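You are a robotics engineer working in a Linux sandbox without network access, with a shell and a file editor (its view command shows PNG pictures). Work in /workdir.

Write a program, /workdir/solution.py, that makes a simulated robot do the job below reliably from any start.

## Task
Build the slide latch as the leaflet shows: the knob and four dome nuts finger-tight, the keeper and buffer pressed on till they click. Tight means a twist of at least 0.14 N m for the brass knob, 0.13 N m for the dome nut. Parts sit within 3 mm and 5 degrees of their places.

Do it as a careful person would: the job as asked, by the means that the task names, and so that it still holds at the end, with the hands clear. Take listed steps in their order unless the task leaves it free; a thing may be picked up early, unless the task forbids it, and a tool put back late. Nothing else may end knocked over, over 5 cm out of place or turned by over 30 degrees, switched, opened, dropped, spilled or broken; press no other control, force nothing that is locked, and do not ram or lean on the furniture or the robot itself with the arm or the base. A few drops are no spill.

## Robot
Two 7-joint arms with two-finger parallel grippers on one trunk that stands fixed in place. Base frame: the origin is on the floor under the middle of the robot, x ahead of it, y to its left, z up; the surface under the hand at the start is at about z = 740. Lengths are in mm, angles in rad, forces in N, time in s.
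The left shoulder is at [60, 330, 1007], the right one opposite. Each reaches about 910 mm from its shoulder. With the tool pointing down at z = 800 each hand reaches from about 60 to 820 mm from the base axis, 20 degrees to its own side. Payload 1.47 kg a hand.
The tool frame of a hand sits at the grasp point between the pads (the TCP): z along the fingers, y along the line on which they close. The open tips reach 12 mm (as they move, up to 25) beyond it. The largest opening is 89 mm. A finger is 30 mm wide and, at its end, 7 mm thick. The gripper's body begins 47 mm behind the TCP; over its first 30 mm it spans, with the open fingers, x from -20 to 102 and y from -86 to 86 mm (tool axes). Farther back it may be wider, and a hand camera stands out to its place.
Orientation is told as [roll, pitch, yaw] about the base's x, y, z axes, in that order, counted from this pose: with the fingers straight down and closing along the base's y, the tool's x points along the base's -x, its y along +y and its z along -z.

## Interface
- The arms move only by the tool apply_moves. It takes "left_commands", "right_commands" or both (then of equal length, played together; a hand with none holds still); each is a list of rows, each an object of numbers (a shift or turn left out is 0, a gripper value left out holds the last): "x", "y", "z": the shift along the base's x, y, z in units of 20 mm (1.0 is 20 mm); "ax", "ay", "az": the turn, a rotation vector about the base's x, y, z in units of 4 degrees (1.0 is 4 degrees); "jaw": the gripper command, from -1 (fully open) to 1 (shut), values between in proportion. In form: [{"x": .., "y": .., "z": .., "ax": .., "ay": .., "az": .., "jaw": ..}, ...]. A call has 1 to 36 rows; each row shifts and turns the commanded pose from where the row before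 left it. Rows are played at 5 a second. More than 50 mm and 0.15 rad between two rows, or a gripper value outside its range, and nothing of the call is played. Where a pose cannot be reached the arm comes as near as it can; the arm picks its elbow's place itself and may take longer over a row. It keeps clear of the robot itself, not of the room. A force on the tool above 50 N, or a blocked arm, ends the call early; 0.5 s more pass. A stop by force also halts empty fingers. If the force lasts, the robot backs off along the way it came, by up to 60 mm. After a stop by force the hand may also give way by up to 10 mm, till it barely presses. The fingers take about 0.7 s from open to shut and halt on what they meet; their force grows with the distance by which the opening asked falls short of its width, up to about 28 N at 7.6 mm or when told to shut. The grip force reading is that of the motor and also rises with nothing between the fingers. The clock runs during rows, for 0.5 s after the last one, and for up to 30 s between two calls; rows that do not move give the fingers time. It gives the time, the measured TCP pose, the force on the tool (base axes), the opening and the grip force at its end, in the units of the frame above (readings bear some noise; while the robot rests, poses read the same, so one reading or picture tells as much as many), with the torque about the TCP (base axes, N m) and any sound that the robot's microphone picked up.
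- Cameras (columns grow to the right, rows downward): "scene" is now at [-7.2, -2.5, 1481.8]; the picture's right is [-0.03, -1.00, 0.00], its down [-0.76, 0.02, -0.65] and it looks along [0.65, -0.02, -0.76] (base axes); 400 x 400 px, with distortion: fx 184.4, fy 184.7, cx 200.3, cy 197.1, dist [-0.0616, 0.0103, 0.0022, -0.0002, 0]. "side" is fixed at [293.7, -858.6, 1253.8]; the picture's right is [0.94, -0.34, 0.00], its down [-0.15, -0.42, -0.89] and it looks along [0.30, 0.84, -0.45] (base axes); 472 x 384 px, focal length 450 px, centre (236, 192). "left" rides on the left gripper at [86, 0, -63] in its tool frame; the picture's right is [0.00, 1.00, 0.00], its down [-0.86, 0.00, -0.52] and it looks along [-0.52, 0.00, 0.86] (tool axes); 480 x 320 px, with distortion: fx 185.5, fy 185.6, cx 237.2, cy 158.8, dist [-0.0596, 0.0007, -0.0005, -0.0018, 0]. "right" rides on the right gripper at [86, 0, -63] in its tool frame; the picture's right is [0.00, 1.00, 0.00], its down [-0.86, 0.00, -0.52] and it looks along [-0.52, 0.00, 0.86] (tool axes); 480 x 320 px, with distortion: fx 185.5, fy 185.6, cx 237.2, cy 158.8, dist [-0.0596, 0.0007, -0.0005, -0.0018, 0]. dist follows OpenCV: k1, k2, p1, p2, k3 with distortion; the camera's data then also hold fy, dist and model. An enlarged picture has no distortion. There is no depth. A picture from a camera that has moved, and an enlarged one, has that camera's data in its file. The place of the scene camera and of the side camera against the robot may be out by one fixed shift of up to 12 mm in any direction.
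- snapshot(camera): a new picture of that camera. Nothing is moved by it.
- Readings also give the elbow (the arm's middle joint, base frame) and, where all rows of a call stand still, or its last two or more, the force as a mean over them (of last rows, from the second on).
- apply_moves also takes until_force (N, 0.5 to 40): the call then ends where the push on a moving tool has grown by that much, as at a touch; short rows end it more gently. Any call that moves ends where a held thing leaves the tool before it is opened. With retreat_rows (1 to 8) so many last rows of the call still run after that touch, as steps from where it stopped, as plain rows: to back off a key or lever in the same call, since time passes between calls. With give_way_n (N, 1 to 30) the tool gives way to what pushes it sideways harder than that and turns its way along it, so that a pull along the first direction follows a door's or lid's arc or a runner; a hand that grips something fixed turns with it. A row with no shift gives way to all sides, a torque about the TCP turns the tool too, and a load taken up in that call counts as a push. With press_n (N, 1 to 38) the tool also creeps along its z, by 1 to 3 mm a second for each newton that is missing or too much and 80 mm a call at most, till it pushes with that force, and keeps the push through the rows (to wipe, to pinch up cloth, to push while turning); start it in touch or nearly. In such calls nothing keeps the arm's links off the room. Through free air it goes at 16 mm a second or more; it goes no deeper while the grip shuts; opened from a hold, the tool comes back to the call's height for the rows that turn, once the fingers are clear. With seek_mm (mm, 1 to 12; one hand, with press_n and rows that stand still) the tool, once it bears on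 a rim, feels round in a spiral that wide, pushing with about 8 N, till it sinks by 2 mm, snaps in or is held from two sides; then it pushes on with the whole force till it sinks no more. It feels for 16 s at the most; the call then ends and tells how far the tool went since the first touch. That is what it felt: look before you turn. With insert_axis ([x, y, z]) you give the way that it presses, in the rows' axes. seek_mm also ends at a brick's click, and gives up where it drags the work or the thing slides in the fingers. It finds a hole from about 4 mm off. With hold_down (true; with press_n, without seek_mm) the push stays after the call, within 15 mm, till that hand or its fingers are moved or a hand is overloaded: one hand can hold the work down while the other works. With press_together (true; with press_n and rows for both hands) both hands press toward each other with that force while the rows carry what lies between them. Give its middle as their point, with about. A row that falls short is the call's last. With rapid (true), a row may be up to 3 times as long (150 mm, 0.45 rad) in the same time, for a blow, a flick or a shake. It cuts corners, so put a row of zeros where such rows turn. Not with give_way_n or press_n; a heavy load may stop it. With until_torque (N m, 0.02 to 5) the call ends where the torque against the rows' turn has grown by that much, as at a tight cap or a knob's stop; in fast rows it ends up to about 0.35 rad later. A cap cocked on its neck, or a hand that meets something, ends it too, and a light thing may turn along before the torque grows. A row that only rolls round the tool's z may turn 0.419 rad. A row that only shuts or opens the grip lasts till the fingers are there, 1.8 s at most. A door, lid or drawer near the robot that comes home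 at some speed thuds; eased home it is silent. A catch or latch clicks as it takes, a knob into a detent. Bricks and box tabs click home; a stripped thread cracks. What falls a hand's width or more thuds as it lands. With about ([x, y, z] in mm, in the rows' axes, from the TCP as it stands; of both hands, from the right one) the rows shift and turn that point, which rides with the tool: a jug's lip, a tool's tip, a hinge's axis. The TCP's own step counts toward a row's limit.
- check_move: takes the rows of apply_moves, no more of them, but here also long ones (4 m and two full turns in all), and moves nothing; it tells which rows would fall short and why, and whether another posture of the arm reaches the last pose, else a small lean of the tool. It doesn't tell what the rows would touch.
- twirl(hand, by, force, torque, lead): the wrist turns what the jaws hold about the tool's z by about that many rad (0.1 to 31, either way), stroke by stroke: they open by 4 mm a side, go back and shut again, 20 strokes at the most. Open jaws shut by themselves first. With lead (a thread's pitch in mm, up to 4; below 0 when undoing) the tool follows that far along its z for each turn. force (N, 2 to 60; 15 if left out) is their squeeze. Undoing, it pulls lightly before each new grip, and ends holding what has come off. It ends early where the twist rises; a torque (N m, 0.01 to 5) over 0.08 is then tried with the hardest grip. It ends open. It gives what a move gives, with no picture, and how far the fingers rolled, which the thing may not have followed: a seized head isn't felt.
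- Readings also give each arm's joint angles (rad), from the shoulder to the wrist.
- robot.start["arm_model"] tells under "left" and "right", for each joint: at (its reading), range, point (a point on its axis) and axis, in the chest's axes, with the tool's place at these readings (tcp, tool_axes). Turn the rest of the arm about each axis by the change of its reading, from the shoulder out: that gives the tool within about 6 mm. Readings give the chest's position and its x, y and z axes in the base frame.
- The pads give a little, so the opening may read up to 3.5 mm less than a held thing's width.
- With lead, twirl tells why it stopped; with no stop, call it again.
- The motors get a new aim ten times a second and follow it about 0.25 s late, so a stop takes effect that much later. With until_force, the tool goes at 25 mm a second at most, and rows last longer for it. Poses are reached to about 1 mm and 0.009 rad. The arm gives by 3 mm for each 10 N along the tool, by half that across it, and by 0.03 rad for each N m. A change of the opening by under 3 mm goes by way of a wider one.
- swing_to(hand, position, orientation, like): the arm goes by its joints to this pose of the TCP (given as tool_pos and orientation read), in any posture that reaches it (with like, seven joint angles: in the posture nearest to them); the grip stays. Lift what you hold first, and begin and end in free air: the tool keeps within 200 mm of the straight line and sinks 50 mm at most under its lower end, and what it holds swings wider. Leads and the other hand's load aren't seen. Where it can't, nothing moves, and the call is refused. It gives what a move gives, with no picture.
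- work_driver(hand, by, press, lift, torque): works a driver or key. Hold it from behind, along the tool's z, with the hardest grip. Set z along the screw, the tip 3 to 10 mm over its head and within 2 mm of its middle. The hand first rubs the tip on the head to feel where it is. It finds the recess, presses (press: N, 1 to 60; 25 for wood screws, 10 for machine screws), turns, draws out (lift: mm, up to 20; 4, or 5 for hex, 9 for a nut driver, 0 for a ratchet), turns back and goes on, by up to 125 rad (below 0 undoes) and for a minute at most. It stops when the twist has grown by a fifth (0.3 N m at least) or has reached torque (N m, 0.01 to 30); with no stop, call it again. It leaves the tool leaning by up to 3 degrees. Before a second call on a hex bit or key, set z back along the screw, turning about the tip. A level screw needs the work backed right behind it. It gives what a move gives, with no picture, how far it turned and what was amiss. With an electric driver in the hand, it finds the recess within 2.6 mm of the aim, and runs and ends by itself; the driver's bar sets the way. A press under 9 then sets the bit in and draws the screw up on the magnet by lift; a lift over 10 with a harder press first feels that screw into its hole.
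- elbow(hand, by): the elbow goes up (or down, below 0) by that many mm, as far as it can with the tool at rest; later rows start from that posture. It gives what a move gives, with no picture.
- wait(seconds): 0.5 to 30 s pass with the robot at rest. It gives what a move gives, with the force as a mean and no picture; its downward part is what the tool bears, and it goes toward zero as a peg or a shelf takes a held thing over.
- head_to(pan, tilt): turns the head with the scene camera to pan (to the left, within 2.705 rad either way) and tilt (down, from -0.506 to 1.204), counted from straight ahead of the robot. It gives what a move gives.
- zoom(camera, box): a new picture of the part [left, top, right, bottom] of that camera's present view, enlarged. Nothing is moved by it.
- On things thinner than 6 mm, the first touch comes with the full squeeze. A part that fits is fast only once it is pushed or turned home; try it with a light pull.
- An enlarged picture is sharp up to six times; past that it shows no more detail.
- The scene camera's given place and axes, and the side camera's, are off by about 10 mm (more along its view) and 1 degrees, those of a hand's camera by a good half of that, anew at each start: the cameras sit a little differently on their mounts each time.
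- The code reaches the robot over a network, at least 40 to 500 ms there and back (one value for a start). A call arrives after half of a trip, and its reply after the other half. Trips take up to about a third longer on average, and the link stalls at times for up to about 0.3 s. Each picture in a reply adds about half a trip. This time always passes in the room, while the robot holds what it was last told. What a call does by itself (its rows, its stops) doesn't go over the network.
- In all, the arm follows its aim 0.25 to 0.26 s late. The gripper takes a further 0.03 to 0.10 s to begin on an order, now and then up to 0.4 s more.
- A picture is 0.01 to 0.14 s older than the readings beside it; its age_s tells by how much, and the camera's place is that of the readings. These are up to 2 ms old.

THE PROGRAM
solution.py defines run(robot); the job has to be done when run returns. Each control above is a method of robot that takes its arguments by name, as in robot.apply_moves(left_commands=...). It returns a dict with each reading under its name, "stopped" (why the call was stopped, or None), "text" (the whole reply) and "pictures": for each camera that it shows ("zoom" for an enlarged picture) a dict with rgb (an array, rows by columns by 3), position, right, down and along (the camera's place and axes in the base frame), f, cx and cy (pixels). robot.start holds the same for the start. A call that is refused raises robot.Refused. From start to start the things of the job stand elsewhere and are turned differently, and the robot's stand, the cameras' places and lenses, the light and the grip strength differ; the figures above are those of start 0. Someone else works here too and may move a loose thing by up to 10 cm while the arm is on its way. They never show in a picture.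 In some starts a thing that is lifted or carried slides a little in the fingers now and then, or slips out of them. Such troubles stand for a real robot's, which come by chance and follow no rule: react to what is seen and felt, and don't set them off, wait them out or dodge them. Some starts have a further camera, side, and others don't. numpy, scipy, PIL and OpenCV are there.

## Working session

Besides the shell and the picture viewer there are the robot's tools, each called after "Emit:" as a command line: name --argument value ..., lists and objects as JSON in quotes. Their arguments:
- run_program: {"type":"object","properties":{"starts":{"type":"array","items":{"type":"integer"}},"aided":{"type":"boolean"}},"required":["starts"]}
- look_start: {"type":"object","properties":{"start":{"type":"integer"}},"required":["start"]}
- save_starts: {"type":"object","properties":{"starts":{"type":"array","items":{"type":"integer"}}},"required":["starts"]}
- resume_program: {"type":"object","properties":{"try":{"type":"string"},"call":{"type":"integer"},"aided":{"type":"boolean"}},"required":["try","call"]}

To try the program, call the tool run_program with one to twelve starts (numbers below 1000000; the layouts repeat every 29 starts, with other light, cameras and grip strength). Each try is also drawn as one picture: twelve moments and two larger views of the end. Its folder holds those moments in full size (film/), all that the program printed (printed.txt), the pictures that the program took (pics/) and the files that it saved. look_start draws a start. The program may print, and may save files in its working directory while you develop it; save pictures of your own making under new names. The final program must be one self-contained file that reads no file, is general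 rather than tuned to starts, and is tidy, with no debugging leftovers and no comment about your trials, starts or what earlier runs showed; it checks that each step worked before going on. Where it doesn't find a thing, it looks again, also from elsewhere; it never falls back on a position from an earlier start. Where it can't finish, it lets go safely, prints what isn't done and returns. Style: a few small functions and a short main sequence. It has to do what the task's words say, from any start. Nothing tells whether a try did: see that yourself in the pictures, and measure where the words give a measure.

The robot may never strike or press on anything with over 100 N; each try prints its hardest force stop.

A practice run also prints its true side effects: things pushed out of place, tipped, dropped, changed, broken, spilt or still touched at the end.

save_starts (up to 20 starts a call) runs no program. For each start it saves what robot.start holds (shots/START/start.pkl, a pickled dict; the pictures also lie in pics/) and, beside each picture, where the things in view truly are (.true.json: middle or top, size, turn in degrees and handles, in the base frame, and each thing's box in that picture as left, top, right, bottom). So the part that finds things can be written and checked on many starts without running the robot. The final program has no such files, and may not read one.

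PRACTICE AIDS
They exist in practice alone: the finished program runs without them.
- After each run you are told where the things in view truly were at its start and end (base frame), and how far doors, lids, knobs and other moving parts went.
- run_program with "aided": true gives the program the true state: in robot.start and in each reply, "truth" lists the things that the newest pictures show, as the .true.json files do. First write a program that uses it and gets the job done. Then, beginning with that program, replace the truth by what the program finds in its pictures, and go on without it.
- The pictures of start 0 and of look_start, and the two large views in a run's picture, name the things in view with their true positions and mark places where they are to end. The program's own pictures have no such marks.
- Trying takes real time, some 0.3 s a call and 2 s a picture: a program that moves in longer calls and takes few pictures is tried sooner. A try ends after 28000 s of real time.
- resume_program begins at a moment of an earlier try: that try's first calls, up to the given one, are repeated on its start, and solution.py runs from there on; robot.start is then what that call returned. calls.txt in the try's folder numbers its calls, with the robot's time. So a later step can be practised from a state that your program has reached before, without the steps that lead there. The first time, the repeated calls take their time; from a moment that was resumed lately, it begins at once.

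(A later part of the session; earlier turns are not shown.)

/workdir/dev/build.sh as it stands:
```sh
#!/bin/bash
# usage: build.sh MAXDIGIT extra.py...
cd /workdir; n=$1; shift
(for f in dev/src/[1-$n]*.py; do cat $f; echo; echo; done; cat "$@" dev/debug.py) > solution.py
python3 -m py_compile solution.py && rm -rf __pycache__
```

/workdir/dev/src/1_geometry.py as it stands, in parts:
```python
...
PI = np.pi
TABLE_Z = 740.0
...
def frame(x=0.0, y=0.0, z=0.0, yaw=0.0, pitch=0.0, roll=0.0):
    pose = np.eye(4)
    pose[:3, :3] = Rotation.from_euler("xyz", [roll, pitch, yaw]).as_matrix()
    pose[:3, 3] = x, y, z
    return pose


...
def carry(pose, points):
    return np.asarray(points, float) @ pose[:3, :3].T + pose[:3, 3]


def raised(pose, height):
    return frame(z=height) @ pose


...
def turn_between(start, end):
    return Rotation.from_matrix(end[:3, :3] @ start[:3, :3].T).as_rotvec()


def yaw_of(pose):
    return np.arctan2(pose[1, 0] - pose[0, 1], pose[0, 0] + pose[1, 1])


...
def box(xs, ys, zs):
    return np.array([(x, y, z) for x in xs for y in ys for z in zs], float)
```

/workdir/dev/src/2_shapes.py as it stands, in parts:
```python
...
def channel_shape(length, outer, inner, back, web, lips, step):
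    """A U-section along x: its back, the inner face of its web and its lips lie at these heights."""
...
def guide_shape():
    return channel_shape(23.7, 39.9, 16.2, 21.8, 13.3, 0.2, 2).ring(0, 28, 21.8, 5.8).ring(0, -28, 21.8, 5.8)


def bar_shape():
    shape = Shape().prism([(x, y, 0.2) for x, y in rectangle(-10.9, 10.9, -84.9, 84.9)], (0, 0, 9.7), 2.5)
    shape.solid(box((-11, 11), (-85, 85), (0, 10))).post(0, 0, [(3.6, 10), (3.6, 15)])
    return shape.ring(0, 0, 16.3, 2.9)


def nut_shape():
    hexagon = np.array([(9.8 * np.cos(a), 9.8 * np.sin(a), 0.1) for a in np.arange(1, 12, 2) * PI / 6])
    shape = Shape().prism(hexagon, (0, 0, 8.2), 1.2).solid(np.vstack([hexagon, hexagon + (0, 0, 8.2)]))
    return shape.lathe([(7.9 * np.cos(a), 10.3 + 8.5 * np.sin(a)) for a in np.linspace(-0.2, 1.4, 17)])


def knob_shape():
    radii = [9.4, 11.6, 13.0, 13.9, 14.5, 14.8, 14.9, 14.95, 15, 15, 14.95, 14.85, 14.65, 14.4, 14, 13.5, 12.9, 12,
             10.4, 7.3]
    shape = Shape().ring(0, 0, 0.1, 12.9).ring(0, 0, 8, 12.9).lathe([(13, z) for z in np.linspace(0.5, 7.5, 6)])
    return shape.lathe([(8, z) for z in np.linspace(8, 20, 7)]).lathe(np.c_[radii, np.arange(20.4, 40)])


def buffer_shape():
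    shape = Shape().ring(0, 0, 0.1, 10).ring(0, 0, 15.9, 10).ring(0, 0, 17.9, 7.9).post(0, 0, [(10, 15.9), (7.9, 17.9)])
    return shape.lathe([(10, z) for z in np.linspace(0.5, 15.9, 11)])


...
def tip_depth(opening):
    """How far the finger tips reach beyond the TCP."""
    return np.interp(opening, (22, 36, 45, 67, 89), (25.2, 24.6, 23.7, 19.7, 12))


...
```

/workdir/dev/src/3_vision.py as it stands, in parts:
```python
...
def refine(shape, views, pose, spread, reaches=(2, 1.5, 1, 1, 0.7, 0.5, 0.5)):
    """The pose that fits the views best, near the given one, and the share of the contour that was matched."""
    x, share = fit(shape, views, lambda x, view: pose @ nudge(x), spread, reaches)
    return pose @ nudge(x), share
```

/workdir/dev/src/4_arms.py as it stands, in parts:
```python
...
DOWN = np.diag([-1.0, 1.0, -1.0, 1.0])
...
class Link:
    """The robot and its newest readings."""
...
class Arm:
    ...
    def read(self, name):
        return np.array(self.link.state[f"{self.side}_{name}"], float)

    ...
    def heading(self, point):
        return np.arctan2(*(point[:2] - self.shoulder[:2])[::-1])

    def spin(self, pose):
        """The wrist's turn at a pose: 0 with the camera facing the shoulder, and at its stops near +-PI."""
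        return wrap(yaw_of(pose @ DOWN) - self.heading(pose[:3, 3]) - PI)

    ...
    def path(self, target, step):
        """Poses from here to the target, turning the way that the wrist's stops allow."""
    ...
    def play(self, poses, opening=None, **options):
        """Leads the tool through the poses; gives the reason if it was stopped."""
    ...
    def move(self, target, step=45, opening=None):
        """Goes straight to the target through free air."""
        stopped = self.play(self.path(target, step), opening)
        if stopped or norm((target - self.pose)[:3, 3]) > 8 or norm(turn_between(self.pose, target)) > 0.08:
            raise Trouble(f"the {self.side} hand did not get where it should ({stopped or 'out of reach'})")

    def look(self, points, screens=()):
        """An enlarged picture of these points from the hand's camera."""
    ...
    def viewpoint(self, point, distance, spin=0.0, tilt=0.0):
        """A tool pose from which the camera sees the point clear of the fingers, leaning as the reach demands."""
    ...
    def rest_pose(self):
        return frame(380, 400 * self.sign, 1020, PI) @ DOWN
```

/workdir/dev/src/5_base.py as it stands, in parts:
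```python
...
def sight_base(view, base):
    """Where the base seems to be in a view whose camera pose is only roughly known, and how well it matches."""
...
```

Emit:
run_program --starts '[3,7,0]'

```text
start 3: the program ran to its end; ended at 50 s after 25 calls; force stops 0; side effects: none; picture: runs/007_start3/film.png
truly, at the start (base frame, mm): nylon liner middle [283.0, -10.0, 748.0], turned -103.0 degrees; bolt guide middle [502.0, 120.0, 751.0], turned -165.0 degrees; nylon liner middle [373.0, -33.0, 748.0], turned 70.0 degrees; bolt guide middle [605.0, 89.0, 751.0], turned -12.0 degrees; slide bar middle [332.0, -175.0, 748.0], turned -98.0 degrees; brass knob middle [495.0, -291.0, 760.0], turned 24.0 degrees; dome nut middle [623.0, -8.0, 749.0], turned -162.0 degrees; dome nut middle [264.0, -271.0, 749.0], turned -40.0 degrees; dome nut middle [619.0, -283.0, 749.0], turned -44.0 degrees; dome nut middle [427.0, -124.0, 749.0], turned 176.0 degrees; brass keeper middle [411.0, 58.0, 751.0], turned 132.0 degrees; rubber buffer middle [439.0, -199.0, 749.0], turned -105.0 degrees; cracked wheel middle [445.0, 330.0, 751.0], turned -90.0 degrees; axle nut middle [520.0, 441.0, 826.0], turned -90.0 degrees; cheek plate middle [520.0, 473.0, 818.0], turned -90.0 degrees; axle nut middle [520.0, 505.0, 826.0], turned -90.0 degrees
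truly, at the end (base frame, mm): nylon liner middle [283.0, -10.0, 748.0], turned -103.0 degrees; bolt guide middle [502.0, 120.0, 751.0], turned -165.0 degrees; nylon liner middle [373.0, -33.0, 748.0], turned 70.0 degrees; bolt guide middle [605.0, 89.0, 751.0], turned -12.0 degrees; slide bar middle [332.0, -175.0, 748.0], turned -98.0 degrees; brass knob middle [495.0, -291.0, 760.0], turned 24.0 degrees; dome nut middle [623.0, -8.0, 749.0], turned -162.0 degrees; dome nut middle [264.0, -271.0, 749.0], turned -40.0 degrees; dome nut middle [619.0, -283.0, 749.0], turned -44.0 degrees; dome nut middle [427.0, -124.0, 749.0], turned 176.0 degrees; brass keeper middle [411.0, 58.0, 751.0], turned 132.0 degrees; rubber buffer middle [439.0, -199.0, 749.0], turned -105.0 degrees; axle nut middle [520.0, 441.0, 826.0], turned -90.0 degrees; cheek plate middle [520.0, 473.0, 818.0], turned -90.0 degrees; axle nut middle [520.0, 505.0, 826.0], turned -90.0 degrees; combination spanner middle [360.0, 495.0, 757.0], turned -90.0 degrees
rough [520.07 -77.28 774.  ] 1.09107870713121
right 0.94 [-1.12  1.05 12.66  2.29 -5.22 -3.47  1.3   5.16  0.04 -4.71]
right 0.96 [ 1.06  1.75 12.64  2.24 -7.82 -6.57  2.88  5.02  0.04 -0.78]
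right 0.9 [ 1.63  1.76 13.08  3.1  -9.37 -9.21  2.83  5.07 -0.18  2.15]
right 0.97 [  3.53   1.73  12.78   3.88 -17.77  -9.4    2.54   5.28  -0.05  -0.15]
right 0.88 [  2.2    1.47  13.29   0.95 -11.56  -9.23   2.97   4.96  -0.29   1.12]
right 0.85 [ 1.25  2.17 13.09  4.4  -7.41 -9.91  2.98  5.02 -0.08  2.47] final
base [525.1  -80.25 773.92] 3.5592744200934057
left 0.9 [  1.35   0.75   8.66  -0.71   5.99  -4.5   -1.11   4.84   0.03 -10.25]
left 0.97 [ 4.8   4.3   8.78 -1.64  6.57 -8.7  -0.87 -0.15  0.02 -7.38]
left 0.87 [  5.04   4.16   8.7   -2.31   6.12 -11.36  -0.88  -0.05  -0.05  -4.2 ]
left 0.91 [  4.3    3.94   8.69  -2.72  10.47 -16.92  -0.72   0.18  -0.06   2.26]
left 0.88 [  3.98   4.01   8.64  -2.67  11.37 -17.8   -0.85   0.34  -0.2    3.11]
left 0.84 [  3.8    3.87   8.86  -2.86  11.92 -18.07  -0.86   0.39  -0.32   3.56] final
base [525.48 -79.39 773.6 ] 7.1232729713237575
STATE [[[0.003559, 0.999994, 0.0, 525.09565], [-0.999994, 0.003559, 0.0, -80.251049], [0.0, 0.0, 1.0, 773.922293], [0.0, 0.0, 0.0, 1.0]], [[0.021628, -0.854071, -0.519707, 78.101828], [0.999766, 0.018049, 0.011945, 3.801917], [-0.000822, -0.519843, 0.854261, -57.419281], [0.0, 0.0, 0.0, 1.0]], [[0.004677, -0.857992, -0.513642, 77.368598], [0.999923, 0.009898, -0.007429, 1.253101], [0.011458, -0.513568, 0.857972, -52.920195], [0.0, 0.0, 0.0, 1.0]]]
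calls 25 pictures 11 real s 54

start 7: the program ran to its end; ended at 51 s after 25 calls; force stops 0; side effects: none; picture: runs/007_start7/film.png
truly, at the start (base frame, mm): nylon liner middle [832.0, 167.0, 748.0], turned -57.0 degrees; bolt guide middle [724.0, 111.0, 751.0], turned 57.0 degrees; nylon liner middle [641.0, 16.0, 748.0], turned -76.0 degrees; bolt guide middle [615.0, 93.0, 751.0], turned 152.0 degrees; slide bar middle [814.0, -107.0, 748.0], turned 103.0 degrees; brass knob middle [641.0, -146.0, 760.0], turned 44.0 degrees; dome nut middle [594.0, -339.0, 749.0], turned -156.0 degrees; dome nut middle [598.0, -67.0, 749.0], turned -158.0 degrees; dome nut middle [526.0, -180.0, 749.0], turned -43.0 degrees; dome nut middle [551.0, -92.0, 749.0], turned -98.0 degrees; brass keeper middle [747.0, -336.0, 751.0], turned 112.0 degrees; rubber buffer middle [562.0, -247.0, 749.0], turned 86.0 degrees; cracked wheel middle [645.0, 280.0, 751.0], turned -90.0 degrees; combination spanner middle [560.0, 445.0, 757.0], turned -90.0 degrees
truly, at the end (base frame, mm): nylon liner middle [832.0, 167.0, 748.0], turned -57.0 degrees; bolt guide middle [724.0, 111.0, 751.0], turned 57.0 degrees; nylon liner middle [641.0, 16.0, 748.0], turned -76.0 degrees; bolt guide middle [615.0, 93.0, 751.0], turned 152.0 degrees; slide bar middle [814.0, -107.0, 748.0], turned 103.0 degrees; brass knob middle [641.0, -146.0, 760.0], turned 44.0 degrees; dome nut middle [594.0, -339.0, 749.0], turned -156.0 degrees; dome nut middle [598.0, -67.0, 749.0], turned -158.0 degrees; dome nut middle [526.0, -180.0, 749.0], turned -43.0 degrees; dome nut middle [551.0, -92.0, 749.0], turned -98.0 degrees; brass keeper middle [747.0, -336.0, 751.0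], turned 112.0 degrees; rubber buffer middle [562.0, -247.0, 749.0], turned 86.0 degrees; combination spanner middle [560.0, 445.0, 757.0], turned -90.0 degrees; spanner rest middle [560.0, 445.0, 747.0], turned -90.0 degrees; axle nut middle [720.0, 455.0, 826.0], turned -90.0 degrees; cracked wheel middle [645.0, 280.0, 751.0], turned -90.0 degrees
rough [ 730.76 -134.47  774.  ] 2.475908559832707
right 0.97 [ 2.46 -1.8  -3.12  3.35  3.22 -1.06 -5.78 -8.48 -0.02 -3.78]
right 0.87 [ 5.26 -4.52 -3.28  1.22  1.39 -2.35 -4.02 -5.92 -0.01 -1.06]
right 0.96 [ 4.58 -4.83 -3.7  -0.89  4.   -3.17 -3.96 -6.13  0.21 -0.32]
right 0.86 [ 5.49 -4.98 -4.07 -1.41 -0.47 -1.58 -4.16 -6.08  0.58 -2.45]
right 0.84 [ 5.29 -5.05 -4.09 -1.77  0.01 -1.76 -4.24 -6.15  0.59 -2.4 ]
right 0.88 [ 5.19 -5.58 -4.25 -4.57  0.33 -1.13 -4.19 -6.22  0.54 -2.36] final
base [ 724.52 -130.3   774.54] 0.12000055389460584
left 0.85 [ 0.57 -0.75 -6.57 -1.41  1.12  3.31 -2.9  -1.39 -0.03  5.8 ]
left 0.95 [ 1.21 -4.58 -6.92 -3.79  2.07  6.76 -0.28  0.72 -0.02  1.99]
left 0.87 [ 1.37 -4.62 -7.35 -4.63  0.59 11.83 -0.37  0.42  0.23 -3.14]
left 0.86 [ 1.48 -4.59 -7.39 -4.69  0.12 11.89 -0.41  0.39  0.32 -3.4 ]
left 0.94 [ 1.58 -4.49 -7.22 -5.9  -0.35 11.4  -0.76  0.19  0.25 -2.71]
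left 0.83 [ 1.48 -4.48 -7.54 -4.77  0.13 12.11 -0.45  0.29  0.46 -3.58] final
base [ 724.81 -129.85  775.01] -3.4627857657762995
STATE [[[0.00012, 1.0, 0.0, 724.523431], [-1.0, 0.00012, 0.0, -130.300301], [0.0, 0.0, 1.0, 774.54461], [0.0, 0.0, 0.0, 1.0]], [[-0.010285, -0.853211, -0.521465, 93.736206], [0.999927, -0.012114, 9.8e-05, 1.482855], [-0.0064, -0.521426, 0.853273, -67.134529], [0.0, 0.0, 0.0, 1.0]], [[0.001134, -0.853374, -0.521298, 92.975166], [0.999999, 0.001125, 0.000334, 5.193378], [0.000301, -0.521298, 0.853375, -63.743692], [0.0, 0.0, 0.0, 1.0]]]
calls 25 pictures 11 real s 56

start 0: the program ran to its end; ended at 50 s after 25 calls; force stops 0; side effects: none; picture: runs/007_start0/film.png
truly, at the start (base frame, mm): nylon liner middle [495.0, -68.0, 748.0], turned -167.0 degrees; bolt guide middle [716.0, 259.0, 751.0], turned -80.0 degrees; nylon liner middle [610.0, 223.0, 748.0], turned -26.0 degrees; bolt guide middle [467.0, 253.0, 751.0], turned -43.0 degrees; slide bar middle [531.0, 64.0, 748.0], turned -3.0 degrees; brass knob middle [578.0, -161.0, 760.0], turned 136.0 degrees; dome nut middle [737.0, -402.0, 749.0], turned -113.0 degrees; dome nut middle [532.0, -271.0, 749.0], turned 36.0 degrees; dome nut middle [454.0, -375.0, 749.0], turned -82.0 degrees; dome nut middle [767.0, -38.0, 749.0], turned -167.0 degrees; brass keeper middle [634.0, -304.0, 751.0], turned -136.0 degrees; rubber buffer middle [500.0, -149.0, 749.0], turned 167.0 degrees; cracked wheel middle [595.0, 330.0, 751.0], turned -90.0 degrees
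truly, at the end (base frame, mm): nylon liner middle [495.0, -68.0, 748.0], turned -167.0 degrees; bolt guide middle [716.0, 259.0, 751.0], turned -80.0 degrees; nylon liner middle [610.0, 223.0, 748.0], turned -26.0 degrees; bolt guide middle [467.0, 253.0, 751.0], turned -43.0 degrees; slide bar middle [531.0, 64.0, 748.0], turned -3.0 degrees; brass knob middle [578.0, -161.0, 760.0], turned 136.0 degrees; dome nut middle [737.0, -402.0, 749.0], turned -113.0 degrees; dome nut middle [532.0, -271.0, 749.0], turned 36.0 degrees; dome nut middle [454.0, -375.0, 749.0], turned -82.0 degrees; dome nut middle [767.0, -38.0, 749.0], turned -167.0 degrees; brass keeper middle [634.0, -304.0, 751.0], turned -136.0 degrees; rubber buffer middle [500.0, -149.0, 749.0], turned 167.0 degrees; combination spanner middle [510.0, 495.0, 757.0], turned -90.0 degrees; spanner rest middle [510.0, 495.0, 747.0], turned -90.0 degrees; cracked wheel middle [595.0, 330.0, 751.0], turned -90.0 degrees; axle nut middle [670.0, 441.0, 826.0], turned -90.0 degrees
rough [673.28 -78.98 774.  ] 11.58405818595809
right 0.89 [-0.12  0.91  0.74  1.86 -1.23 -1.66 -0.52  2.65  0.   -2.44]
right 0.91 [ 1.47  2.33  0.93  0.75 -1.64 -1.13  1.46  1.49  0.01 -2.18]
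right 0.89 [ 2.36  2.77  1.68  3.73 -4.93  0.11  1.44  1.86 -0.7  -4.55]
right 0.92 [  4.44   2.04   0.4    0.53 -15.82   5.24   0.96   1.94   0.27 -11.96]
right 0.88 [  3.95   2.33   0.3    1.4  -14.08   5.6    0.95   1.83   0.38 -11.9 ]
right 0.78 [  2.78   2.01   0.27  -0.29  -9.08   7.87   1.04   1.81   0.47 -12.38] final
base [675.1  -80.   774.47] -0.7910588084638626
left 0.91 [ 1.12 -2.12  1.41 -1.99  0.28 -3.76 -6.43 -3.12  0.01 -6.98]
left 0.85 [ 5.15 -8.25  0.94 -3.    0.68 -8.61  0.   -0.02  0.01 -3.13]
left 0.83 [  6.41  -8.7    0.56  -6.3   -2.75 -15.27  -0.27  -0.11   0.19   3.21]
left 0.97 [  5.4   -8.9    0.77  -6.1    1.44 -16.72  -0.04   0.12  -0.12   5.21]
left 0.94 [  5.45  -8.73   0.69  -5.67   1.21 -17.09  -0.1    0.13  -0.09   5.49]
left 0.86 [  5.24  -8.53   1.04  -4.2    2.33 -18.5    0.01   0.24  -0.39   7.53] final
base [675.35 -80.01 774.08] 6.734318318390997
STATE [[[-0.000791, 1.0, 0.0, 675.101535], [-1.0, -0.000791, 0.0, -80.000471], [0.0, 0.0, 1.0, 774.469898], [0.0, 0.0, 0.0, 1.0]], [[0.017025, -0.85341, -0.520962, 92.758519], [0.999826, 0.018499, 0.002371, 5.244476], [0.007613, -0.520912, 0.853576, -57.701015], [0.0, 0.0, 0.0, 1.0]], [[-0.01143, -0.855554, -0.517587, 84.145555], [0.999928, -0.007867, -0.009078, 2.775376], [0.003695, -0.517654, 0.855582, -63.810964], [0.0, 0.0, 0.0, 1.0]]]
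calls 25 pictures 11 real s 55
```

```bash
cd /workdir && cat > /tmp/t2.py <<'EOF'
import pickle, numpy as np
np.set_printoptions(precision=2, suppress=True, linewidth=200)
s,log=pickle.load(open('runs/007_start0/log.pkl','rb'))
print(log[2][2].keys(), log[2][2]['text'][:600], {k:v for k,v in log[2][2]['pictures']['zoom'].items() if k!='rgb'})
print(log[3][2]['text'])
EOF
python3 /tmp/t2.py
```

```text
Traceback (most recent call last):
  File "/tmp/t2.py", line 3, in <module>
    s,log=pickle.load(open('runs/007_start0/log.pkl','rb'))
                      ~~~~^^^^^^^^^^^^^^^^^^^^^^^^^^^^^^^^
FileNotFoundError: [Errno 2] No such file or directory: 'runs/007_start0/log.pkl'
```

```bash
cd /workdir && ls -la runs/007_start0 runs/006_start0; cat runs/007_start0/calls.txt | cut -c1-200 | head; tail -3 runs/007_start0/printed.txt | cut -c1-300; cat runs/007_start0/pics/004_zoom.json
```

```text
runs/006_start0:
total 12620
drwxr-xr-x  4 agent agent     4096 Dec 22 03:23 .
drwxr-xr-x 13 agent agent     4096 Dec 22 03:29 ..
-rw-r--r--  1 agent agent      534 Jan  1  1970 calls.txt
drwxr-xr-x  2 agent agent     4096 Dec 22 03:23 film
-rw-r--r--  1 agent agent   864149 Jan  1  1970 film.png
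drwxr-xr-x  2 agent agent     4096 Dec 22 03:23 pics
-rw-r--r--  1 agent agent      873 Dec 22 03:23 printed.txt
-rw-r--r--  1 agent agent    22656 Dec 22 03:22 solution.py
-rw-r--r--  1 agent agent 12009041 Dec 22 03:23 views.pkl

runs/007_start0:
total 904
drwxr-xr-x  4 agent agent   4096 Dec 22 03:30 .
drwxr-xr-x 13 agent agent   4096 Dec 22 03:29 ..
-rw-r--r--  1 agent agent    461 Jan  1  1970 calls.txt
drwxr-xr-x  2 agent agent   4096 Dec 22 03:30 film
-rw-r--r--  1 agent agent 869393 Jan  1  1970 film.png
drwxr-xr-x  2 agent agent   4096 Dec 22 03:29 pics
-rw-r--r--  1 agent agent   1568 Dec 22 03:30 printed.txt
-rw-r--r--  1 agent agent  26982 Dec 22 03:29 solution.py
1 5.2 s apply_moves
2 6.4 s apply_moves
3 6.5 s zoom
4 13.8 s apply_moves
5 13.9 s zoom
6 17.9 s apply_moves
7 18.0 s zoom
8 21.2 s apply_moves
9 21.4 s zoom
10 22.9 s apply_moves
base [675.35 -80.01 774.08] 6.734318318390997
STATE [[[-0.000791, 1.0, 0.0, 675.101535], [-1.0, -0.000791, 0.0, -80.000471], [0.0, 0.0, 1.0, 774.469898], [0.0, 0.0, 0.0, 1.0]], [[0.017025, -0.85341, -0.520962, 92.758519], [0.999826, 0.018499, 0.002371, 5.244476], [0.007613, -0.520912, 0.853576, -57.701015], [0.0, 0.0, 0.0, 1.0]], [[-0.01143, -0
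calls 25 pictures 11 real s 55
{"position": [296.7, -99.0, 1114.9], "right": [-0.0021, 1.0, -0.0008], "down": [0.6656, 0.002, 0.7463], "along": [0.7463, 0.001, -0.6656], "f": 283.4, "cx": 200.2, "cy": 209.3, "age_s": 0.03}
```

```bash
cd /workdir && ls runs/007_start0/pics | tr '\n' ' '; df -h /workdir | tail -1; cat > dev/debug.py <<'EOF'
# ================================================================ development harness
import pickle as _pickle, time as _time, traceback as _tb, copy as _copy
np.set_printoptions(precision=2, suppress=True, linewidth=200)


class Recorder:
    def __init__(self, robot):
        self._r = robot; self.start = robot.start; self.Refused = robot.Refused; self.log = []

    def __getattr__(self, name):
        def call(**kw):
            try:
                reply = getattr(self._r, name)(**kw)
            except self._r.Refused as e:
                self.log.append((name, kw, str(e)))
                raise
            self.log.append((name, kw, dict(reply, pictures={k: dict(p, rgb=None) for k, p in (reply.get('pictures') or {}).items()})))
            return reply
        return call


_run = run


def run(robot):
    global REC
    REC = rec = Recorder(robot)
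    t0 = _time.time()
    try:
        _run(rec)
    except Exception:
        _tb.print_exc(file=__import__('sys').stdout)
    finally:
        if type(robot).__name__ != 'Replay':
            _pickle.dump((robot.start, rec.log), open('log.pkl', 'wb'))
        print('calls', len(rec.log), 'pictures', sum(n == 'zoom' for n, _, _ in rec.log), 'real s', round(_time.time() - t0))
EOF
cat > dev/e6.py <<'EOF'
def run(robot):
    link = Link(robot); L, R = Arm(link,'left'), Arm(link,'right')
    base = frame(525,-80,774,-PI/2)
    for k in range(3):
        p = R.viewpoint(carry(base,(90-60*k,0,10)),180,0,0.0)
        R.move(p); a=R.pose
        v=R.look(carry(base,box((20-60*k,160-60*k),(-40,40),(0,)))); b=R.pose
        link.call('wait',seconds=0.5); c=R.pose
        v2=R.look(carry(base,box((20-60*k,160-60*k),(-40,40),(0,))))
        link.call('wait',seconds=2); d=R.pose
        print([(x-p)[:3,3] for x in (a,b,c,d)],[1000*turn_between(p,x) for x in (a,b,c,d)], R.read('joint angles'))
        print([ (sight_base(w,base)[0]-base)[:3,3] for w in (v,v2)])
    print(REC.log[-2][2]['text'][:700]); print(REC.log[-2][2].keys())
EOF
dev/build.sh 5 dev/e6.py
```

```text
000_left.json 000_left.png 000_right.json 000_right.png 000_scene.json 000_scene.png 000_side.json 000_side.png 004_zoom.json 004_zoom.png 007_zoom.json 007_zoom.png 009_zoom.json 009_zoom.png 012_zoom.json 012_zoom.png 014_zoom.json 014_zoom.png 017_zoom.json 017_zoom.png 021_zoom.json 021_zoom.png 023_zoom.json 023_zoom.png 026_zoom.json 026_zoom.png 028_zoom.json 028_zoom.png 031_zoom.json 031_zoom.png /dev/vda        252G  1.6G   80G   2% /
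```

Emit:
resume_program --try "007_start3" --call 25

```text
start 3: the program ran to its end; ended at 54 s after 1 calls; force stops 0; side effects: none; picture: runs/008_start3/film.png
truly, at the start (base frame, mm): nylon liner middle [283.0, -10.0, 748.0], turned -103.0 degrees; bolt guide middle [502.0, 120.0, 751.0], turned -165.0 degrees; nylon liner middle [373.0, -33.0, 748.0], turned 70.0 degrees; bolt guide middle [605.0, 89.0, 751.0], turned -12.0 degrees; slide bar middle [332.0, -175.0, 748.0], turned -98.0 degrees; brass knob middle [495.0, -291.0, 760.0], turned 24.0 degrees; dome nut middle [623.0, -8.0, 749.0], turned -162.0 degrees; dome nut middle [264.0, -271.0, 749.0], turned -40.0 degrees; dome nut middle [619.0, -283.0, 749.0], turned -44.0 degrees; dome nut middle [427.0, -124.0, 749.0], turned 176.0 degrees; brass keeper middle [411.0, 58.0, 751.0], turned 132.0 degrees; rubber buffer middle [439.0, -199.0, 749.0], turned -105.0 degrees; cracked wheel middle [445.0, 330.0, 751.0], turned -90.0 degrees; axle nut middle [520.0, 441.0, 826.0], turned -90.0 degrees; cheek plate middle [520.0, 473.0, 818.0], turned -90.0 degrees; axle nut middle [520.0, 505.0, 826.0], turned -90.0 degrees
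truly, at the end (base frame, mm): nylon liner middle [283.0, -10.0, 748.0], turned -103.0 degrees; bolt guide middle [502.0, 120.0, 751.0], turned -165.0 degrees; nylon liner middle [373.0, -33.0, 748.0], turned 70.0 degrees; bolt guide middle [605.0, 89.0, 751.0], turned -12.0 degrees; slide bar middle [332.0, -175.0, 748.0], turned -98.0 degrees; brass knob middle [495.0, -291.0, 760.0], turned 24.0 degrees; dome nut middle [623.0, -8.0, 749.0], turned -162.0 degrees; dome nut middle [264.0, -271.0, 749.0], turned -40.0 degrees; dome nut middle [619.0, -283.0, 749.0], turned -44.0 degrees; dome nut middle [427.0, -124.0, 749.0], turned 176.0 degrees; brass keeper middle [411.0, 58.0, 751.0], turned 132.0 degrees; rubber buffer middle [439.0, -199.0, 749.0], turned -105.0 degrees; axle nut middle [520.0, 441.0, 826.0], turned -90.0 degrees; cheek plate middle [520.0, 473.0, 818.0], turned -90.0 degrees; axle nut middle [520.0, 505.0, 826.0], turned -90.0 degrees; combination spanner middle [360.0, 495.0, 757.0], turned -90.0 degrees
Traceback (most recent call last):
  File "solution.py", line 596, in run
    _run(rec)
    ~~~~^^^^^
  File "solution.py", line 560, in run
    v=R.look(carry(base,box((20-60*k,160-60*k),(-40,40),(0,)))); b=R.pose
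  File "solution.py", line 459, in look
    camera, lens = self.pose @ self.mount, self.link.robot.start["pictures"][self.side]
                                           ~~~~~~~~~~~~~~~~~~~~~~~~~~~~~~~~~^^^^^^^^^^^
KeyError: 'right'
calls 1 pictures 0 real s 2
```

```bash
cd /workdir && python3 - <<'EOF'
p='dev/debug.py'; s=open(p).read()
s=s.replace("self.log = []\n","""self.log = []
        if 'left' not in (self.start.get('pictures') or {}):
            lens = dict(f=185.5, cx=237.2, cy=158.8, dist=[-0.06, 0.0007], rgb=np.zeros((320, 480, 3), np.uint8))
            self.start = dict(self.start, pictures=dict(left=lens, right=lens))
""",1)
open(p,'w').write(s)
EOF
dev/build.sh 5 dev/e6.py
```

```text
(no output)
```

Emit:
resume_program --try "007_start3" --call 25

```text
start 3: the program ran to its end; ended at 70 s after 15 calls; force stops 0; side effects: none; picture: runs/009_start3/film.png
truly, at the start (base frame, mm): nylon liner middle [283.0, -10.0, 748.0], turned -103.0 degrees; bolt guide middle [502.0, 120.0, 751.0], turned -165.0 degrees; nylon liner middle [373.0, -33.0, 748.0], turned 70.0 degrees; bolt guide middle [605.0, 89.0, 751.0], turned -12.0 degrees; slide bar middle [332.0, -175.0, 748.0], turned -98.0 degrees; brass knob middle [495.0, -291.0, 760.0], turned 24.0 degrees; dome nut middle [623.0, -8.0, 749.0], turned -162.0 degrees; dome nut middle [264.0, -271.0, 749.0], turned -40.0 degrees; dome nut middle [619.0, -283.0, 749.0], turned -44.0 degrees; dome nut middle [427.0, -124.0, 749.0], turned 176.0 degrees; brass keeper middle [411.0, 58.0, 751.0], turned 132.0 degrees; rubber buffer middle [439.0, -199.0, 749.0], turned -105.0 degrees; cracked wheel middle [445.0, 330.0, 751.0], turned -90.0 degrees; axle nut middle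 [520.0, 441.0, 826.0], turned -90.0 degrees; cheek plate middle [520.0, 473.0, 818.0], turned -90.0 degrees; axle nut middle [520.0, 505.0, 826.0], turned -90.0 degrees
truly, at the end (base frame, mm): nylon liner middle [283.0, -10.0, 748.0], turned -103.0 degrees; bolt guide middle [502.0, 120.0, 751.0], turned -165.0 degrees; nylon liner middle [373.0, -33.0, 748.0], turned 70.0 degrees; bolt guide middle [605.0, 89.0, 751.0], turned -12.0 degrees; slide bar middle [332.0, -175.0, 748.0], turned -98.0 degrees; brass knob middle [495.0, -291.0, 760.0], turned 24.0 degrees; dome nut middle [623.0, -8.0, 749.0], turned -162.0 degrees; dome nut middle [264.0, -271.0, 749.0], turned -40.0 degrees; dome nut middle [619.0, -283.0, 749.0], turned -44.0 degrees; dome nut middle [427.0, -124.0, 749.0], turned 176.0 degrees; brass keeper middle [411.0, 58.0, 751.0], turned 132.0 degrees; rubber buffer middle [439.0, -199.0, 749.0], turned -105.0 degrees; cheek plate middle [520.0, 473.0, 818.0], turned -90.0 degrees; leaflet middle [769.0, -78.0, 873.0], turned -89.0 degrees; combination spanner middle [360.0, 495.0, 757.0], turned -90.0 degrees; new wheel middle [520.0, 505.0, 794.0], turned -90.0 degrees
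[array([-1.71, -3.7 ,  1.54]), array([-1.71, -3.7 ,  1.54]), array([-1.71, -3.8 ,  1.44]), array([-1.71, -3.8 ,  1.44])] [array([-0.59, -4.43, -0.81]), array([-0.59, -4.43, -0.81]), array([-0.59, -4.43, -0.81]), array([-0.59, -4.43, -0.81])] [ 2.46 -0.13 -2.11  2.18 -0.15  0.9   0.11]
[array([7.6 , 2.08, 9.19]), array([7.55, 2.  , 9.15])]
[array([-2.1 ,  1.83, -0.36]), array([-2.1 ,  1.83, -0.36]), array([-2.2 ,  1.73, -0.26]), array([-2.1 ,  1.73, -0.26])] [array([ 1.38,  1.76, -0.32]), array([ 1.38,  1.76, -0.32]), array([ 1.38,  1.76, -0.32]), array([ 1.38,  1.76, -0.32])] [ 2.62 -0.28 -2.12  2.07 -0.29  0.94  0.22]
[array([7.24, 2.55, 9.69]), array([7.08, 2.73, 9.79])]
[array([-0.42,  1.11, -0.16]), array([-0.42,  1.11, -0.16]), array([-0.22,  0.81,  0.14]), array([-0.22,  0.71,  0.04])] [array([2.91, 2.92, 2.59]), array([2.91, 2.92, 2.59]), array([4.28, 2.58, 2.59]), array([4.28, 2.58, 0.59])] [ 2.77 -0.42 -2.13  1.94 -0.42  1.01  0.29]
[array([ 6.67,  3.67, 10.04]), array([ 6.8 ,  3.53, 10.19])]
2.25 times; it has an f, cx and cy of its own
dict_keys(['stopped', 'text', '2.25 times; it has an f, cx and cy of its own', 'pictures'])
calls 15 pictures 6 real s 22
```

```bash
cd /workdir && cat >> dev/src/2_shapes.py <<'EOF'


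@dataclass(frozen=True, eq=False)
class Kind:
    """A sort of part. It looks the same after a turn by period; the fingers take it across x, tips above its foot."""
    name: str
    shape: Shape
    size: tuple
    period: float
    tips: float


LINER = Kind("liner", channel_shape(23.9, 15.45, 11.65, 0.1, 4.5, 15.9, 1.2), (24, 31, 16), PI, 5)
BAR = Kind("slide bar", bar_shape(), (22, 170, 16.5), PI, 1.5)
GUIDE = Kind("guide", guide_shape(), (24, 80, 22), PI, 6)
NUT = Kind("dome nut", nut_shape(), (17, 19.6, 19), PI / 3, 1.5)
KNOB = Kind("knob", knob_shape(), (30, 30, 40), 0, 18)
BUFFER = Kind("buffer", buffer_shape(), (20, 20, 18), 0, 4)
KEEPER = Kind("keeper", channel_shape(33.8, 34.9, 13.5, 21.9, 14.4, 0.1, 2), (34, 70, 22), PI, 5)
EOF
cat > dev/x0.py <<'EOF'
def setup(robot):
    global link, L, R, base
    link = Link(robot); L, R = Arm(link,'left'), Arm(link,'right')
    base = frame(525,-80,774,-PI/2)
    L.mount, R.mount = map(np.array,[[[0.021628, -0.854071, -0.519707, 78.101828], [0.999766, 0.018049, 0.011945, 3.801917], [-0.000822, -0.519843, 0.854261, -57.419281], [0.0, 0.0, 0.0, 1.0]], [[0.004677, -0.857992, -0.513642, 77.368598], [0.999923, 0.009898, -0.007429, 1.253101], [0.011458, -0.513568, 0.857972, -52.920195], [0.0, 0.0, 0.0, 1.0]]])
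def st(arm, tag='', ref=None):
    s=link.state
    print(tag, 'n',len(REC.log), (arm.pose[:3,3] if ref is None else (arm.pose-ref)[:3,3]), 'F',arm.read('contact_force'),'T',arm.read('ft_torque'),'w',arm.opening,arm.read('finger_force'), s['stopped'] or '', extra(s))
def extra(s):
    return ' | '.join(l for l in s['text'].split('\n') if not l.startswith(('left_','right_','clock','chest','head pan','stopped')))
def settle(arm, target, tol=0.25, n=6, show=True):
    errs=[]
    for _ in range(n):
        e=norm((target-arm.pose)[:2,3]); errs.append(e)
        if e<tol and norm(turn_between(arm.pose,target))<0.005 and abs((target-arm.pose)[2,3])<0.5: break
        arm.play([target])
    if show: print('  settle',np.array(errs),1000*turn_between(arm.pose,target))
def jaws(arm, opening):
    return arm.play([arm.pose], opening)
def grip_pose(kind, yaw=0.0, tilt=0.0):
    return frame(0,0,kind.tips+15*abs(np.sin(tilt)),yaw+PI/2)@frame(pitch=tilt)@DOWN@frame(z=-tip_depth(kind.size[0]))
def best_yaw(arm, kind, *poses):
    ys=np.arange(0,2*PI,kind.period or PI/12)
    return min(ys,key=lambda y:max(abs(arm.spin(p@grip_pose(kind,y))) for p in poses))
def corners(kind):
    x,y,z=kind.size
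    return box((-x/2-6,x/2+6),(-y/2-6,y/2+6),(0,z))
def locate(arm, kind, pose):
    v=arm.look(carry(pose,corners(kind)))
    p,sh=refine(kind.shape,[v],pose,(3,3,1e-3,1e-5,1e-5,0.05 if kind.period else 1e-5))
    print('  locate',kind.name,(p-pose)[:3,3],round(np.degrees(yaw_of(inv(pose)@p)),2),round(sh,2))
    return p
def in_hand(arm, kind, hold):
    pose=arm.pose@hold
    v=arm.look(carry(pose,corners(kind)))
    p,sh=refine(kind.shape,[v],pose,(2,2,2,.02,.02,0.02 if kind.period else 1e-5))
    d=inv(pose)@p
    print('  in hand',d[:3,3],1000*turn_between(np.eye(4),d),round(sh,2))
    return inv(arm.pose)@p
def lift(arm, z=880):
    p=arm.pose.copy(); p[2,3]=max(z,p[2,3]); arm.move(p,step=25)
def pick(arm, kind, xy_yaw, tilt=0.0, yaw=None):
    pose=frame(xy_yaw[0],xy_yaw[1],TABLE_Z,np.radians(xy_yaw[2]))
    g=grip_pose(kind,best_yaw(arm,kind,pose) if yaw is None else yaw,tilt)
    lift(arm); arm.move(raised(pose@g,100),opening=kind.size[0]+22)
    arm.move(raised(pose@g,45),step=25)
    pose=locate(arm,kind,pose)
    arm.play(arm.path(pose@g,10),until_force=5); settle(arm,pose@g); st(arm,'down',pose@g)
    jaws(arm,0); st(arm,'shut',pose@g)
    hold=inv(arm.pose)@pose
    lift(arm); st(arm,'up')
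    in_hand(arm,kind,hold)
    return hold
def over(arm, kind, hold, seat, h):
    ys=np.arange(0,2*PI,kind.period or PI/12)
    y=min(ys,key=lambda y:abs(arm.spin(seat@frame(yaw=y)@inv(hold))))
    t=seat@frame(yaw=y)@inv(hold)
    arm.move(raised(t,60)); arm.move(raised(t,h),step=12); settle(arm,raised(t,h))
    return t
def homing(arm):
    p=arm.rest_pose(); h=arm.heading(p[:3,3])
    link.call('swing_to',hand=arm.side,position=p[:3,3].tolist(),orientation=[0,0,180.0],like=[-arm.sign*h,0.3,0,1.9,0,1.0,0])
    print(arm.read('joint angles'),arm.pose[:3,3],arm.read('orientation'),extra(link.state))
EOF
sed -i 's/return frame(380, 400 \* self.sign, 1020, PI) @ DOWN/return frame(430, 420 * self.sign, 940, PI) @ DOWN/' dev/src/4_arms.py
python3 - <<'EOF'
import pickle
s=pickle.load(open('/workdir/shots/3/start.pkl','rb')); print(s['text'][:900]); print(s['arm_model']['right'])
EOF
cat > dev/x1.py <<'EOF'
def run(robot):
    setup(robot)
    st(R); print(R.read('orientation'))
    R.move(R.rest_pose()); print(R.read('orientation'), R.read('joint angles'))
EOF
dev/build.sh 5 dev/x0.py dev/x1.py
```

```text
clock: 0.0
left_tool_pos: [420.2, 193.6, 1055.6]
left_orientation: [0.0, 0.0, 0.0]
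left_contact_force: [-0.6, 0.1, 0.9]
left_ft_torque: [0.0, -0.01, 0.02]
left_width: 88.8
left_finger_force: 0.0
left_joint angles: [0.672, -0.332, -0.264, 2.108, -0.087, 1.354, -2.7]
left_elbow: [29.6, 370.4, 1299.3]
right_tool_pos: [410.5, -213.7, 1069.1]
right_orientation: [0.0, 0.0, 0.0]
right_contact_force: [-0.1, -0.8, 1.2]
right_ft_torque: [0.0, 0.0, -0.05]
right_width: 88.8
right_finger_force: 0.1
right_joint angles: [1.375, -0.592, -0.787, 2.096, -0.408, 1.496, -2.428]
right_elbow: [74.8, -468.9, 1269.5]
chest position: [0.0, 0.1, 1007.2]
chest axes: [[1.0, 0.0, 0.0], [0.0, 1.0, 0.0], [0.0, 0.0, 1.0]]
head pan, tilt: [-0.065, 1.011]
{'at': [1.37549, -0.59219, -0.78662, 2.09666, -0.40823, 1.49487, -2.42688], 'range': [[-3.05433, 3.05433], [-2.02458, 2.05949], [-3.05433, 3.05433], [-0.05236, 3.15905], [-3.05433, 3.05433], [-1.65806, 3.10669], [-3.05433, 3.05433]], 'point': [[60.0, -330.0, 0.0], [60.0, -330.0, 0.0], [28.3, -490.4, 243.1], [70.7, -467.5, 263.8], [352.9, -263.4, 308.9], [352.9, -263.4, 308.9], [410.4, -213.7, 211.9]], 'axis': [[0.0, 0.0, 1.0], [-0.981, 0.194, 0.0], [-0.1083, -0.5476, 0.8297], [-0.5788, 0.7133, 0.3952], [0.7534, 0.6532, -0.0756], [-0.6551, 0.7555, -0.0007], [0.0007, -0.0003, -1.0]], 'slides': [False, False, False, False, False, False, False], 'tcp': [410.5, -213.7, 62.1], 'tool_axes': [[-1.0, 0.0003, -0.0007], [0.0003, 1.0, -0.0003], [0.0007, -0.0003, -1.0]]}
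```

```bash
cd /workdir && cat > dev/x1.py <<'EOF'
def put(arm, kind, hold, seat, h, force=6):
    t=over(arm,kind,hold,seat,h)
    arm.play(arm.path(raised(t,-3),2),until_force=force); st(arm,'touch',t)
    link.call('wait',seconds=0.5); st(arm,'wait',t)
    return t
def run(robot):
    setup(robot)
    homing(L); homing(R)
    for xy,u in (((373,-33,70),45),((283,-10,-103),-45)):
        hold=pick(R,LINER,xy)
        t=put(R,LINER,hold,base@frame(u,0,-2.7),6)
        in_hand(R,LINER,hold)
        jaws(R,36); st(R,'open',t)
        R.move(raised(R.pose,45),step=15)
        v=R.look(carry(base@frame(u,0,-2.7),corners(LINER)))
        p,sh=refine(LINER.shape,[v],base@frame(u,0,-2.7),(2,2,2,.02,.02,.02)); print((inv(base)@p)[:3,3],1000*turn_between(base,p),sh)
        lift(R)
EOF
dev/build.sh 5 dev/x0.py dev/x1.py
```

```text
(no output)
```

Emit:
resume_program --try "007_start3" --call 25

```text
start 3: the program ran to its end; ended at 51 s after 1 calls; force stops 0; side effects: none; picture: runs/010_start3/film.png
truly, at the start (base frame, mm): nylon liner middle [283.0, -10.0, 748.0], turned -103.0 degrees; bolt guide middle [502.0, 120.0, 751.0], turned -165.0 degrees; nylon liner middle [373.0, -33.0, 748.0], turned 70.0 degrees; bolt guide middle [605.0, 89.0, 751.0], turned -12.0 degrees; slide bar middle [332.0, -175.0, 748.0], turned -98.0 degrees; brass knob middle [495.0, -291.0, 760.0], turned 24.0 degrees; dome nut middle [623.0, -8.0, 749.0], turned -162.0 degrees; dome nut middle [264.0, -271.0, 749.0], turned -40.0 degrees; dome nut middle [619.0, -283.0, 749.0], turned -44.0 degrees; dome nut middle [427.0, -124.0, 749.0], turned 176.0 degrees; brass keeper middle [411.0, 58.0, 751.0], turned 132.0 degrees; rubber buffer middle [439.0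, -199.0, 749.0], turned -105.0 degrees; cracked wheel middle [445.0, 330.0, 751.0], turned -90.0 degrees; axle nut middle [520.0, 441.0, 826.0], turned -90.0 degrees; cheek plate middle [520.0, 473.0, 818.0], turned -90.0 degrees; axle nut middle [520.0, 505.0, 826.0], turned -90.0 degrees
truly, at the end (base frame, mm): nylon liner middle [283.0, -10.0, 748.0], turned -103.0 degrees; bolt guide middle [502.0, 120.0, 751.0], turned -165.0 degrees; nylon liner middle [373.0, -33.0, 748.0], turned 70.0 degrees; bolt guide middle [605.0, 89.0, 751.0], turned -12.0 degrees; slide bar middle [332.0, -175.0, 748.0], turned -98.0 degrees; brass knob middle [495.0, -291.0, 760.0], turned 24.0 degrees; dome nut middle [623.0, -8.0, 749.0], turned -162.0 degrees; dome nut middle [264.0, -271.0, 749.0], turned -40.0 degrees; dome nut middle [619.0, -283.0, 749.0], turned -44.0 degrees; dome nut middle [427.0, -124.0, 749.0], turned 176.0 degrees; brass keeper middle [411.0, 58.0, 751.0], turned 132.0 degrees; rubber buffer middle [439.0, -199.0, 749.0], turned -105.0 degrees; cheek plate middle [520.0, 473.0, 818.0], turned -90.0 degrees; combination spanner middle [360.0, 495.0, 757.0], turned -90.0 degrees; new wheel middle [520.0, 505.0, 794.0], turned -90.0 degrees; cracked wheel middle [445.0, 330.0, 751.0], turned -90.0 degrees
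Traceback (most recent call last):
  File "solution.py", line 685, in run
    _run(rec)
    ~~~~^^^^^
  File "solution.py", line 643, in run
    homing(L); homing(R)
    ~~~~~~^^^
  File "solution.py", line 634, in homing
    link.call('swing_to',hand=arm.side,position=p[:3,3].tolist(),orientation=[0,0,180.0],like=[-arm.sign*h,0.3,0,1.9,0,1.0,0])
    ~~~~~~~~~^^^^^^^^^^^^^^^^^^^^^^^^^^^^^^^^^^^^^^^^^^^^^^^^^^^^^^^^^^^^^^^^^^^^^^^^^^^^^^^^^^^^^^^^^^^^^^^^^^^^^^^^^^^^^^^^^
  File "solution.py", line 404, in call
    raise Trouble(f"{control} was refused: {refusal}") from None
<run_path>.Trouble: swing_to was refused: 180.0 is not a number from -6.98132 to 6.98132
calls 1 pictures 0 real s 0
```

```bash
cd /workdir && sed -i 's/\[0,0,180.0\]/[0,0,PI]/' dev/x0.py && dev/build.sh 5 dev/x0.py dev/x1.py
```

```text
(no output)
```

Emit:
resume_program --try "007_start3" --call 25

```text
start 3: the program ran to its end; ended at 120 s after 60 calls; force stops 0; side effects: none; picture: runs/011_start3/film.png
truly, at the start (base frame, mm): nylon liner middle [283.0, -10.0, 748.0], turned -103.0 degrees; bolt guide middle [502.0, 120.0, 751.0], turned -165.0 degrees; nylon liner middle [373.0, -33.0, 748.0], turned 70.0 degrees; bolt guide middle [605.0, 89.0, 751.0], turned -12.0 degrees; slide bar middle [332.0, -175.0, 748.0], turned -98.0 degrees; brass knob middle [495.0, -291.0, 760.0], turned 24.0 degrees; dome nut middle [623.0, -8.0, 749.0], turned -162.0 degrees; dome nut middle [264.0, -271.0, 749.0], turned -40.0 degrees; dome nut middle [619.0, -283.0, 749.0], turned -44.0 degrees; dome nut middle [427.0, -124.0, 749.0], turned 176.0 degrees; brass keeper middle [411.0, 58.0, 751.0], turned 132.0 degrees; rubber buffer middle [439.0, -199.0,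 749.0], turned -105.0 degrees; cracked wheel middle [445.0, 330.0, 751.0], turned -90.0 degrees; axle nut middle [520.0, 441.0, 826.0], turned -90.0 degrees; cheek plate middle [520.0, 473.0, 818.0], turned -90.0 degrees; axle nut middle [520.0, 505.0, 826.0], turned -90.0 degrees
truly, at the end (base frame, mm): nylon liner middle [525.0, -36.0, 780.0], turned -90.0 degrees; bolt guide middle [502.0, 120.0, 751.0], turned -165.0 degrees; nylon liner middle [525.0, -126.0, 780.0], turned 90.0 degrees; bolt guide middle [605.0, 89.0, 751.0], turned -12.0 degrees; slide bar middle [332.0, -175.0, 748.0], turned -98.0 degrees; brass knob middle [495.0, -291.0, 760.0], turned 24.0 degrees; dome nut middle [623.0, -8.0, 749.0], turned -162.0 degrees; dome nut middle [264.0, -271.0, 749.0], turned -40.0 degrees; dome nut middle [619.0, -283.0, 749.0], turned -44.0 degrees; dome nut middle [427.0, -124.0, 749.0], turned 176.0 degrees; brass keeper middle [411.0, 58.0, 751.0], turned 132.0 degrees; rubber buffer middle [439.0, -199.0, 749.0], turned -105.0 degrees; cheek plate middle [520.0, 473.0, 818.0], turned -90.0 degrees; new wheel middle [520.0, 505.0, 794.0], turned -90.0 degrees; combination spanner middle [360.0, 495.0, 757.0], turned -90.0 degrees; cracked wheel middle [445.0, 330.0, 751.0], turned -90.0 degrees
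0.2 -0.3] T [ 0.02  0.   -0.01] w 46.0 0.1  right joints allow a turn about the tool's z of: [1.92, -4.887]
shut n 14 [-0.61  0.49 -0.01] F [-0.3  0.2  0.4] T [ 0.01 -0.01 -0.01] w 23.9 24.2  right joints allow a turn about the tool's z of: [1.92, -4.887]
up n 15 [373.  -33.3 879.1] F [ 0.4 -0.2 -0.6] T [-0.01  0.   -0.03] w 23.9 24.2  right joints allow a turn about the tool's z of: [1.92, -4.014]
  in hand [-0.12  2.07 -1.21] [1.98 0.69 4.27] 0.94
  settle [2.25 1.9  1.25 0.45 0.45 0.75] [-3.   -1.    0.24]
touch n 25 [ 0.74 -0.36  0.7 ] F [-0.6 -0.8 -0.1] T [ 0.03 -0.03  0.02] w 23.9 23.8 stopped in row 5 (right hand): the force on the tool changed by as much as was asked; the commanded pose now lies on the row's line, as far along as the tool got right joints allow a turn about the tool's z of: [2.618, -4.189]
wait n 26 [ 0.74 -0.36  0.7 ] F [-0.7 -0.1  0.8] T [ 0.02 -0.03  0.01] w 23.9 24.0  
  in hand [-0.2   1.46 -0.72] [-3.81  0.58  6.17] 0.81
open n 28 [ 0.54 -1.06  0.4 ] F [-0.4  0.6  0.1] T [-0.03 -0.02  0.01] w 36.2 0.0  right joints allow a turn about the tool's z of: [2.618, -4.189]
[45.71 -0.47 -2.7 ] [ 4.21 -0.79  1.99] 0.9577464788732394
  locate liner [ 0.79 -0.03 -0.  ] 0.06 0.98
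  settle [0.62 1.09 1.03 0.62 0.42 0.42] [ 1.27 -3.37  2.75]
down n 42 [0.31 0.53 0.79] F [ 0.2 -0.1 -0.7] T [0.   0.01 0.05] w 46.3 0.0  right joints allow a turn about the tool's z of: [1.745, -5.061]
shut n 43 [0.41 0.53 0.89] F [0.6 0.1 0.6] T [0.01 0.03 0.01] w 24.1 23.1  right joints allow a turn about the tool's z of: [1.745, -5.061]
up n 44 [282.5 -10.6 879.5] F [ 0.7  0.1 -0.4] T [0.01 0.02 0.03] w 24.1 23.7  right joints allow a turn about the tool's z of: [2.618, -4.189]
  in hand [-0.26 -0.94 -1.09] [1.52 8.2  2.29] 0.94
  settle [0.76 0.83 1.03 1.19 0.5  1.2 ] [-2.    0.01  0.84]
touch n 54 [ 0.12 -1.21  0.8 ] F [0.1 0.  0. ] T [0.   0.03 0.  ] w 24.1 24.0 stopped in row 4 (right hand): the force on the tool changed by as much as was asked; the commanded pose now lies on the row's line, as far along as the tool got right joints allow a turn about the tool's z of: [3.142, -4.189]
wait n 55 [ 0.22 -1.21  0.9 ] F [-0.4  0.4  0.1] T [ 0.01  0.   -0.01] w 24.1 24.0  
  in hand [-0.23 -0.72 -0.84] [1.98 8.26 2.26] 0.75
open n 57 [ 0.02 -1.01  1.  ] F [ 0.6 -0.1  0.6] T [-0.02 -0.01  0.04] w 36.4 0.1  right joints allow a turn about the tool's z of: [3.142, -4.189]
[-44.08  -0.51  -2.93] [ 2.17  0.83 -1.14] 0.9436619718309859
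calls 60 pictures 8 real s 88
```

```bash
cd /workdir && sed -i "s/'head pan','stopped')))/'head pan','stopped','right joints allow','left joints allow')))/; s/s\['stopped'\] or ''/(s['stopped'] or '')[:70]/" dev/x0.py && cat >> dev/x0.py <<'EOF'
def put(arm, kind, hold, seat, h, force=6):
    t=over(arm,kind,hold,seat,h)
    arm.play(arm.path(raised(t,-3),2),until_force=force); st(arm,'touch',t)
    return t
def inspect(arm, kind, seat):
    v=arm.look(carry(seat,corners(kind)))
    p,sh=refine(kind.shape,[v],seat,(2,2,2,.02,.02,.02)); print('  seen',(inv(base)@p)[:3,3],1000*turn_between(seat,p),round(sh,2))
EOF
cat > dev/x1.py <<'EOF'
def run(robot):
    setup(robot)
    hold=pick(R,BAR,(332,-175,-98+90))
    seat=base@frame(0,0,2.5,PI/2)
    t=put(R,BAR,hold,seat,16)
    jaws(R,34); st(R,'open',t); R.move(raised(R.pose,70),step=15); inspect(R,BAR,seat); lift(R); R.move(R.rest_pose())
    for xy,u in (((502,120,-165),45),((605,89,-12),-45)):
        hold=pick(L,GUIDE,xy)
        seat=base@frame(u,0,0)
        t=put(L,GUIDE,hold,seat,22)
        jaws(L,36); st(L,'open',t); L.move(raised(L.pose,45),step=15); inspect(L,GUIDE,seat); lift(L)
    L.move(L.rest_pose())
EOF
dev/build.sh 5 dev/x0.py dev/x1.py; tail -1 runs/011_start3/calls.txt
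```

```text
85 120.2 s apply_moves
```

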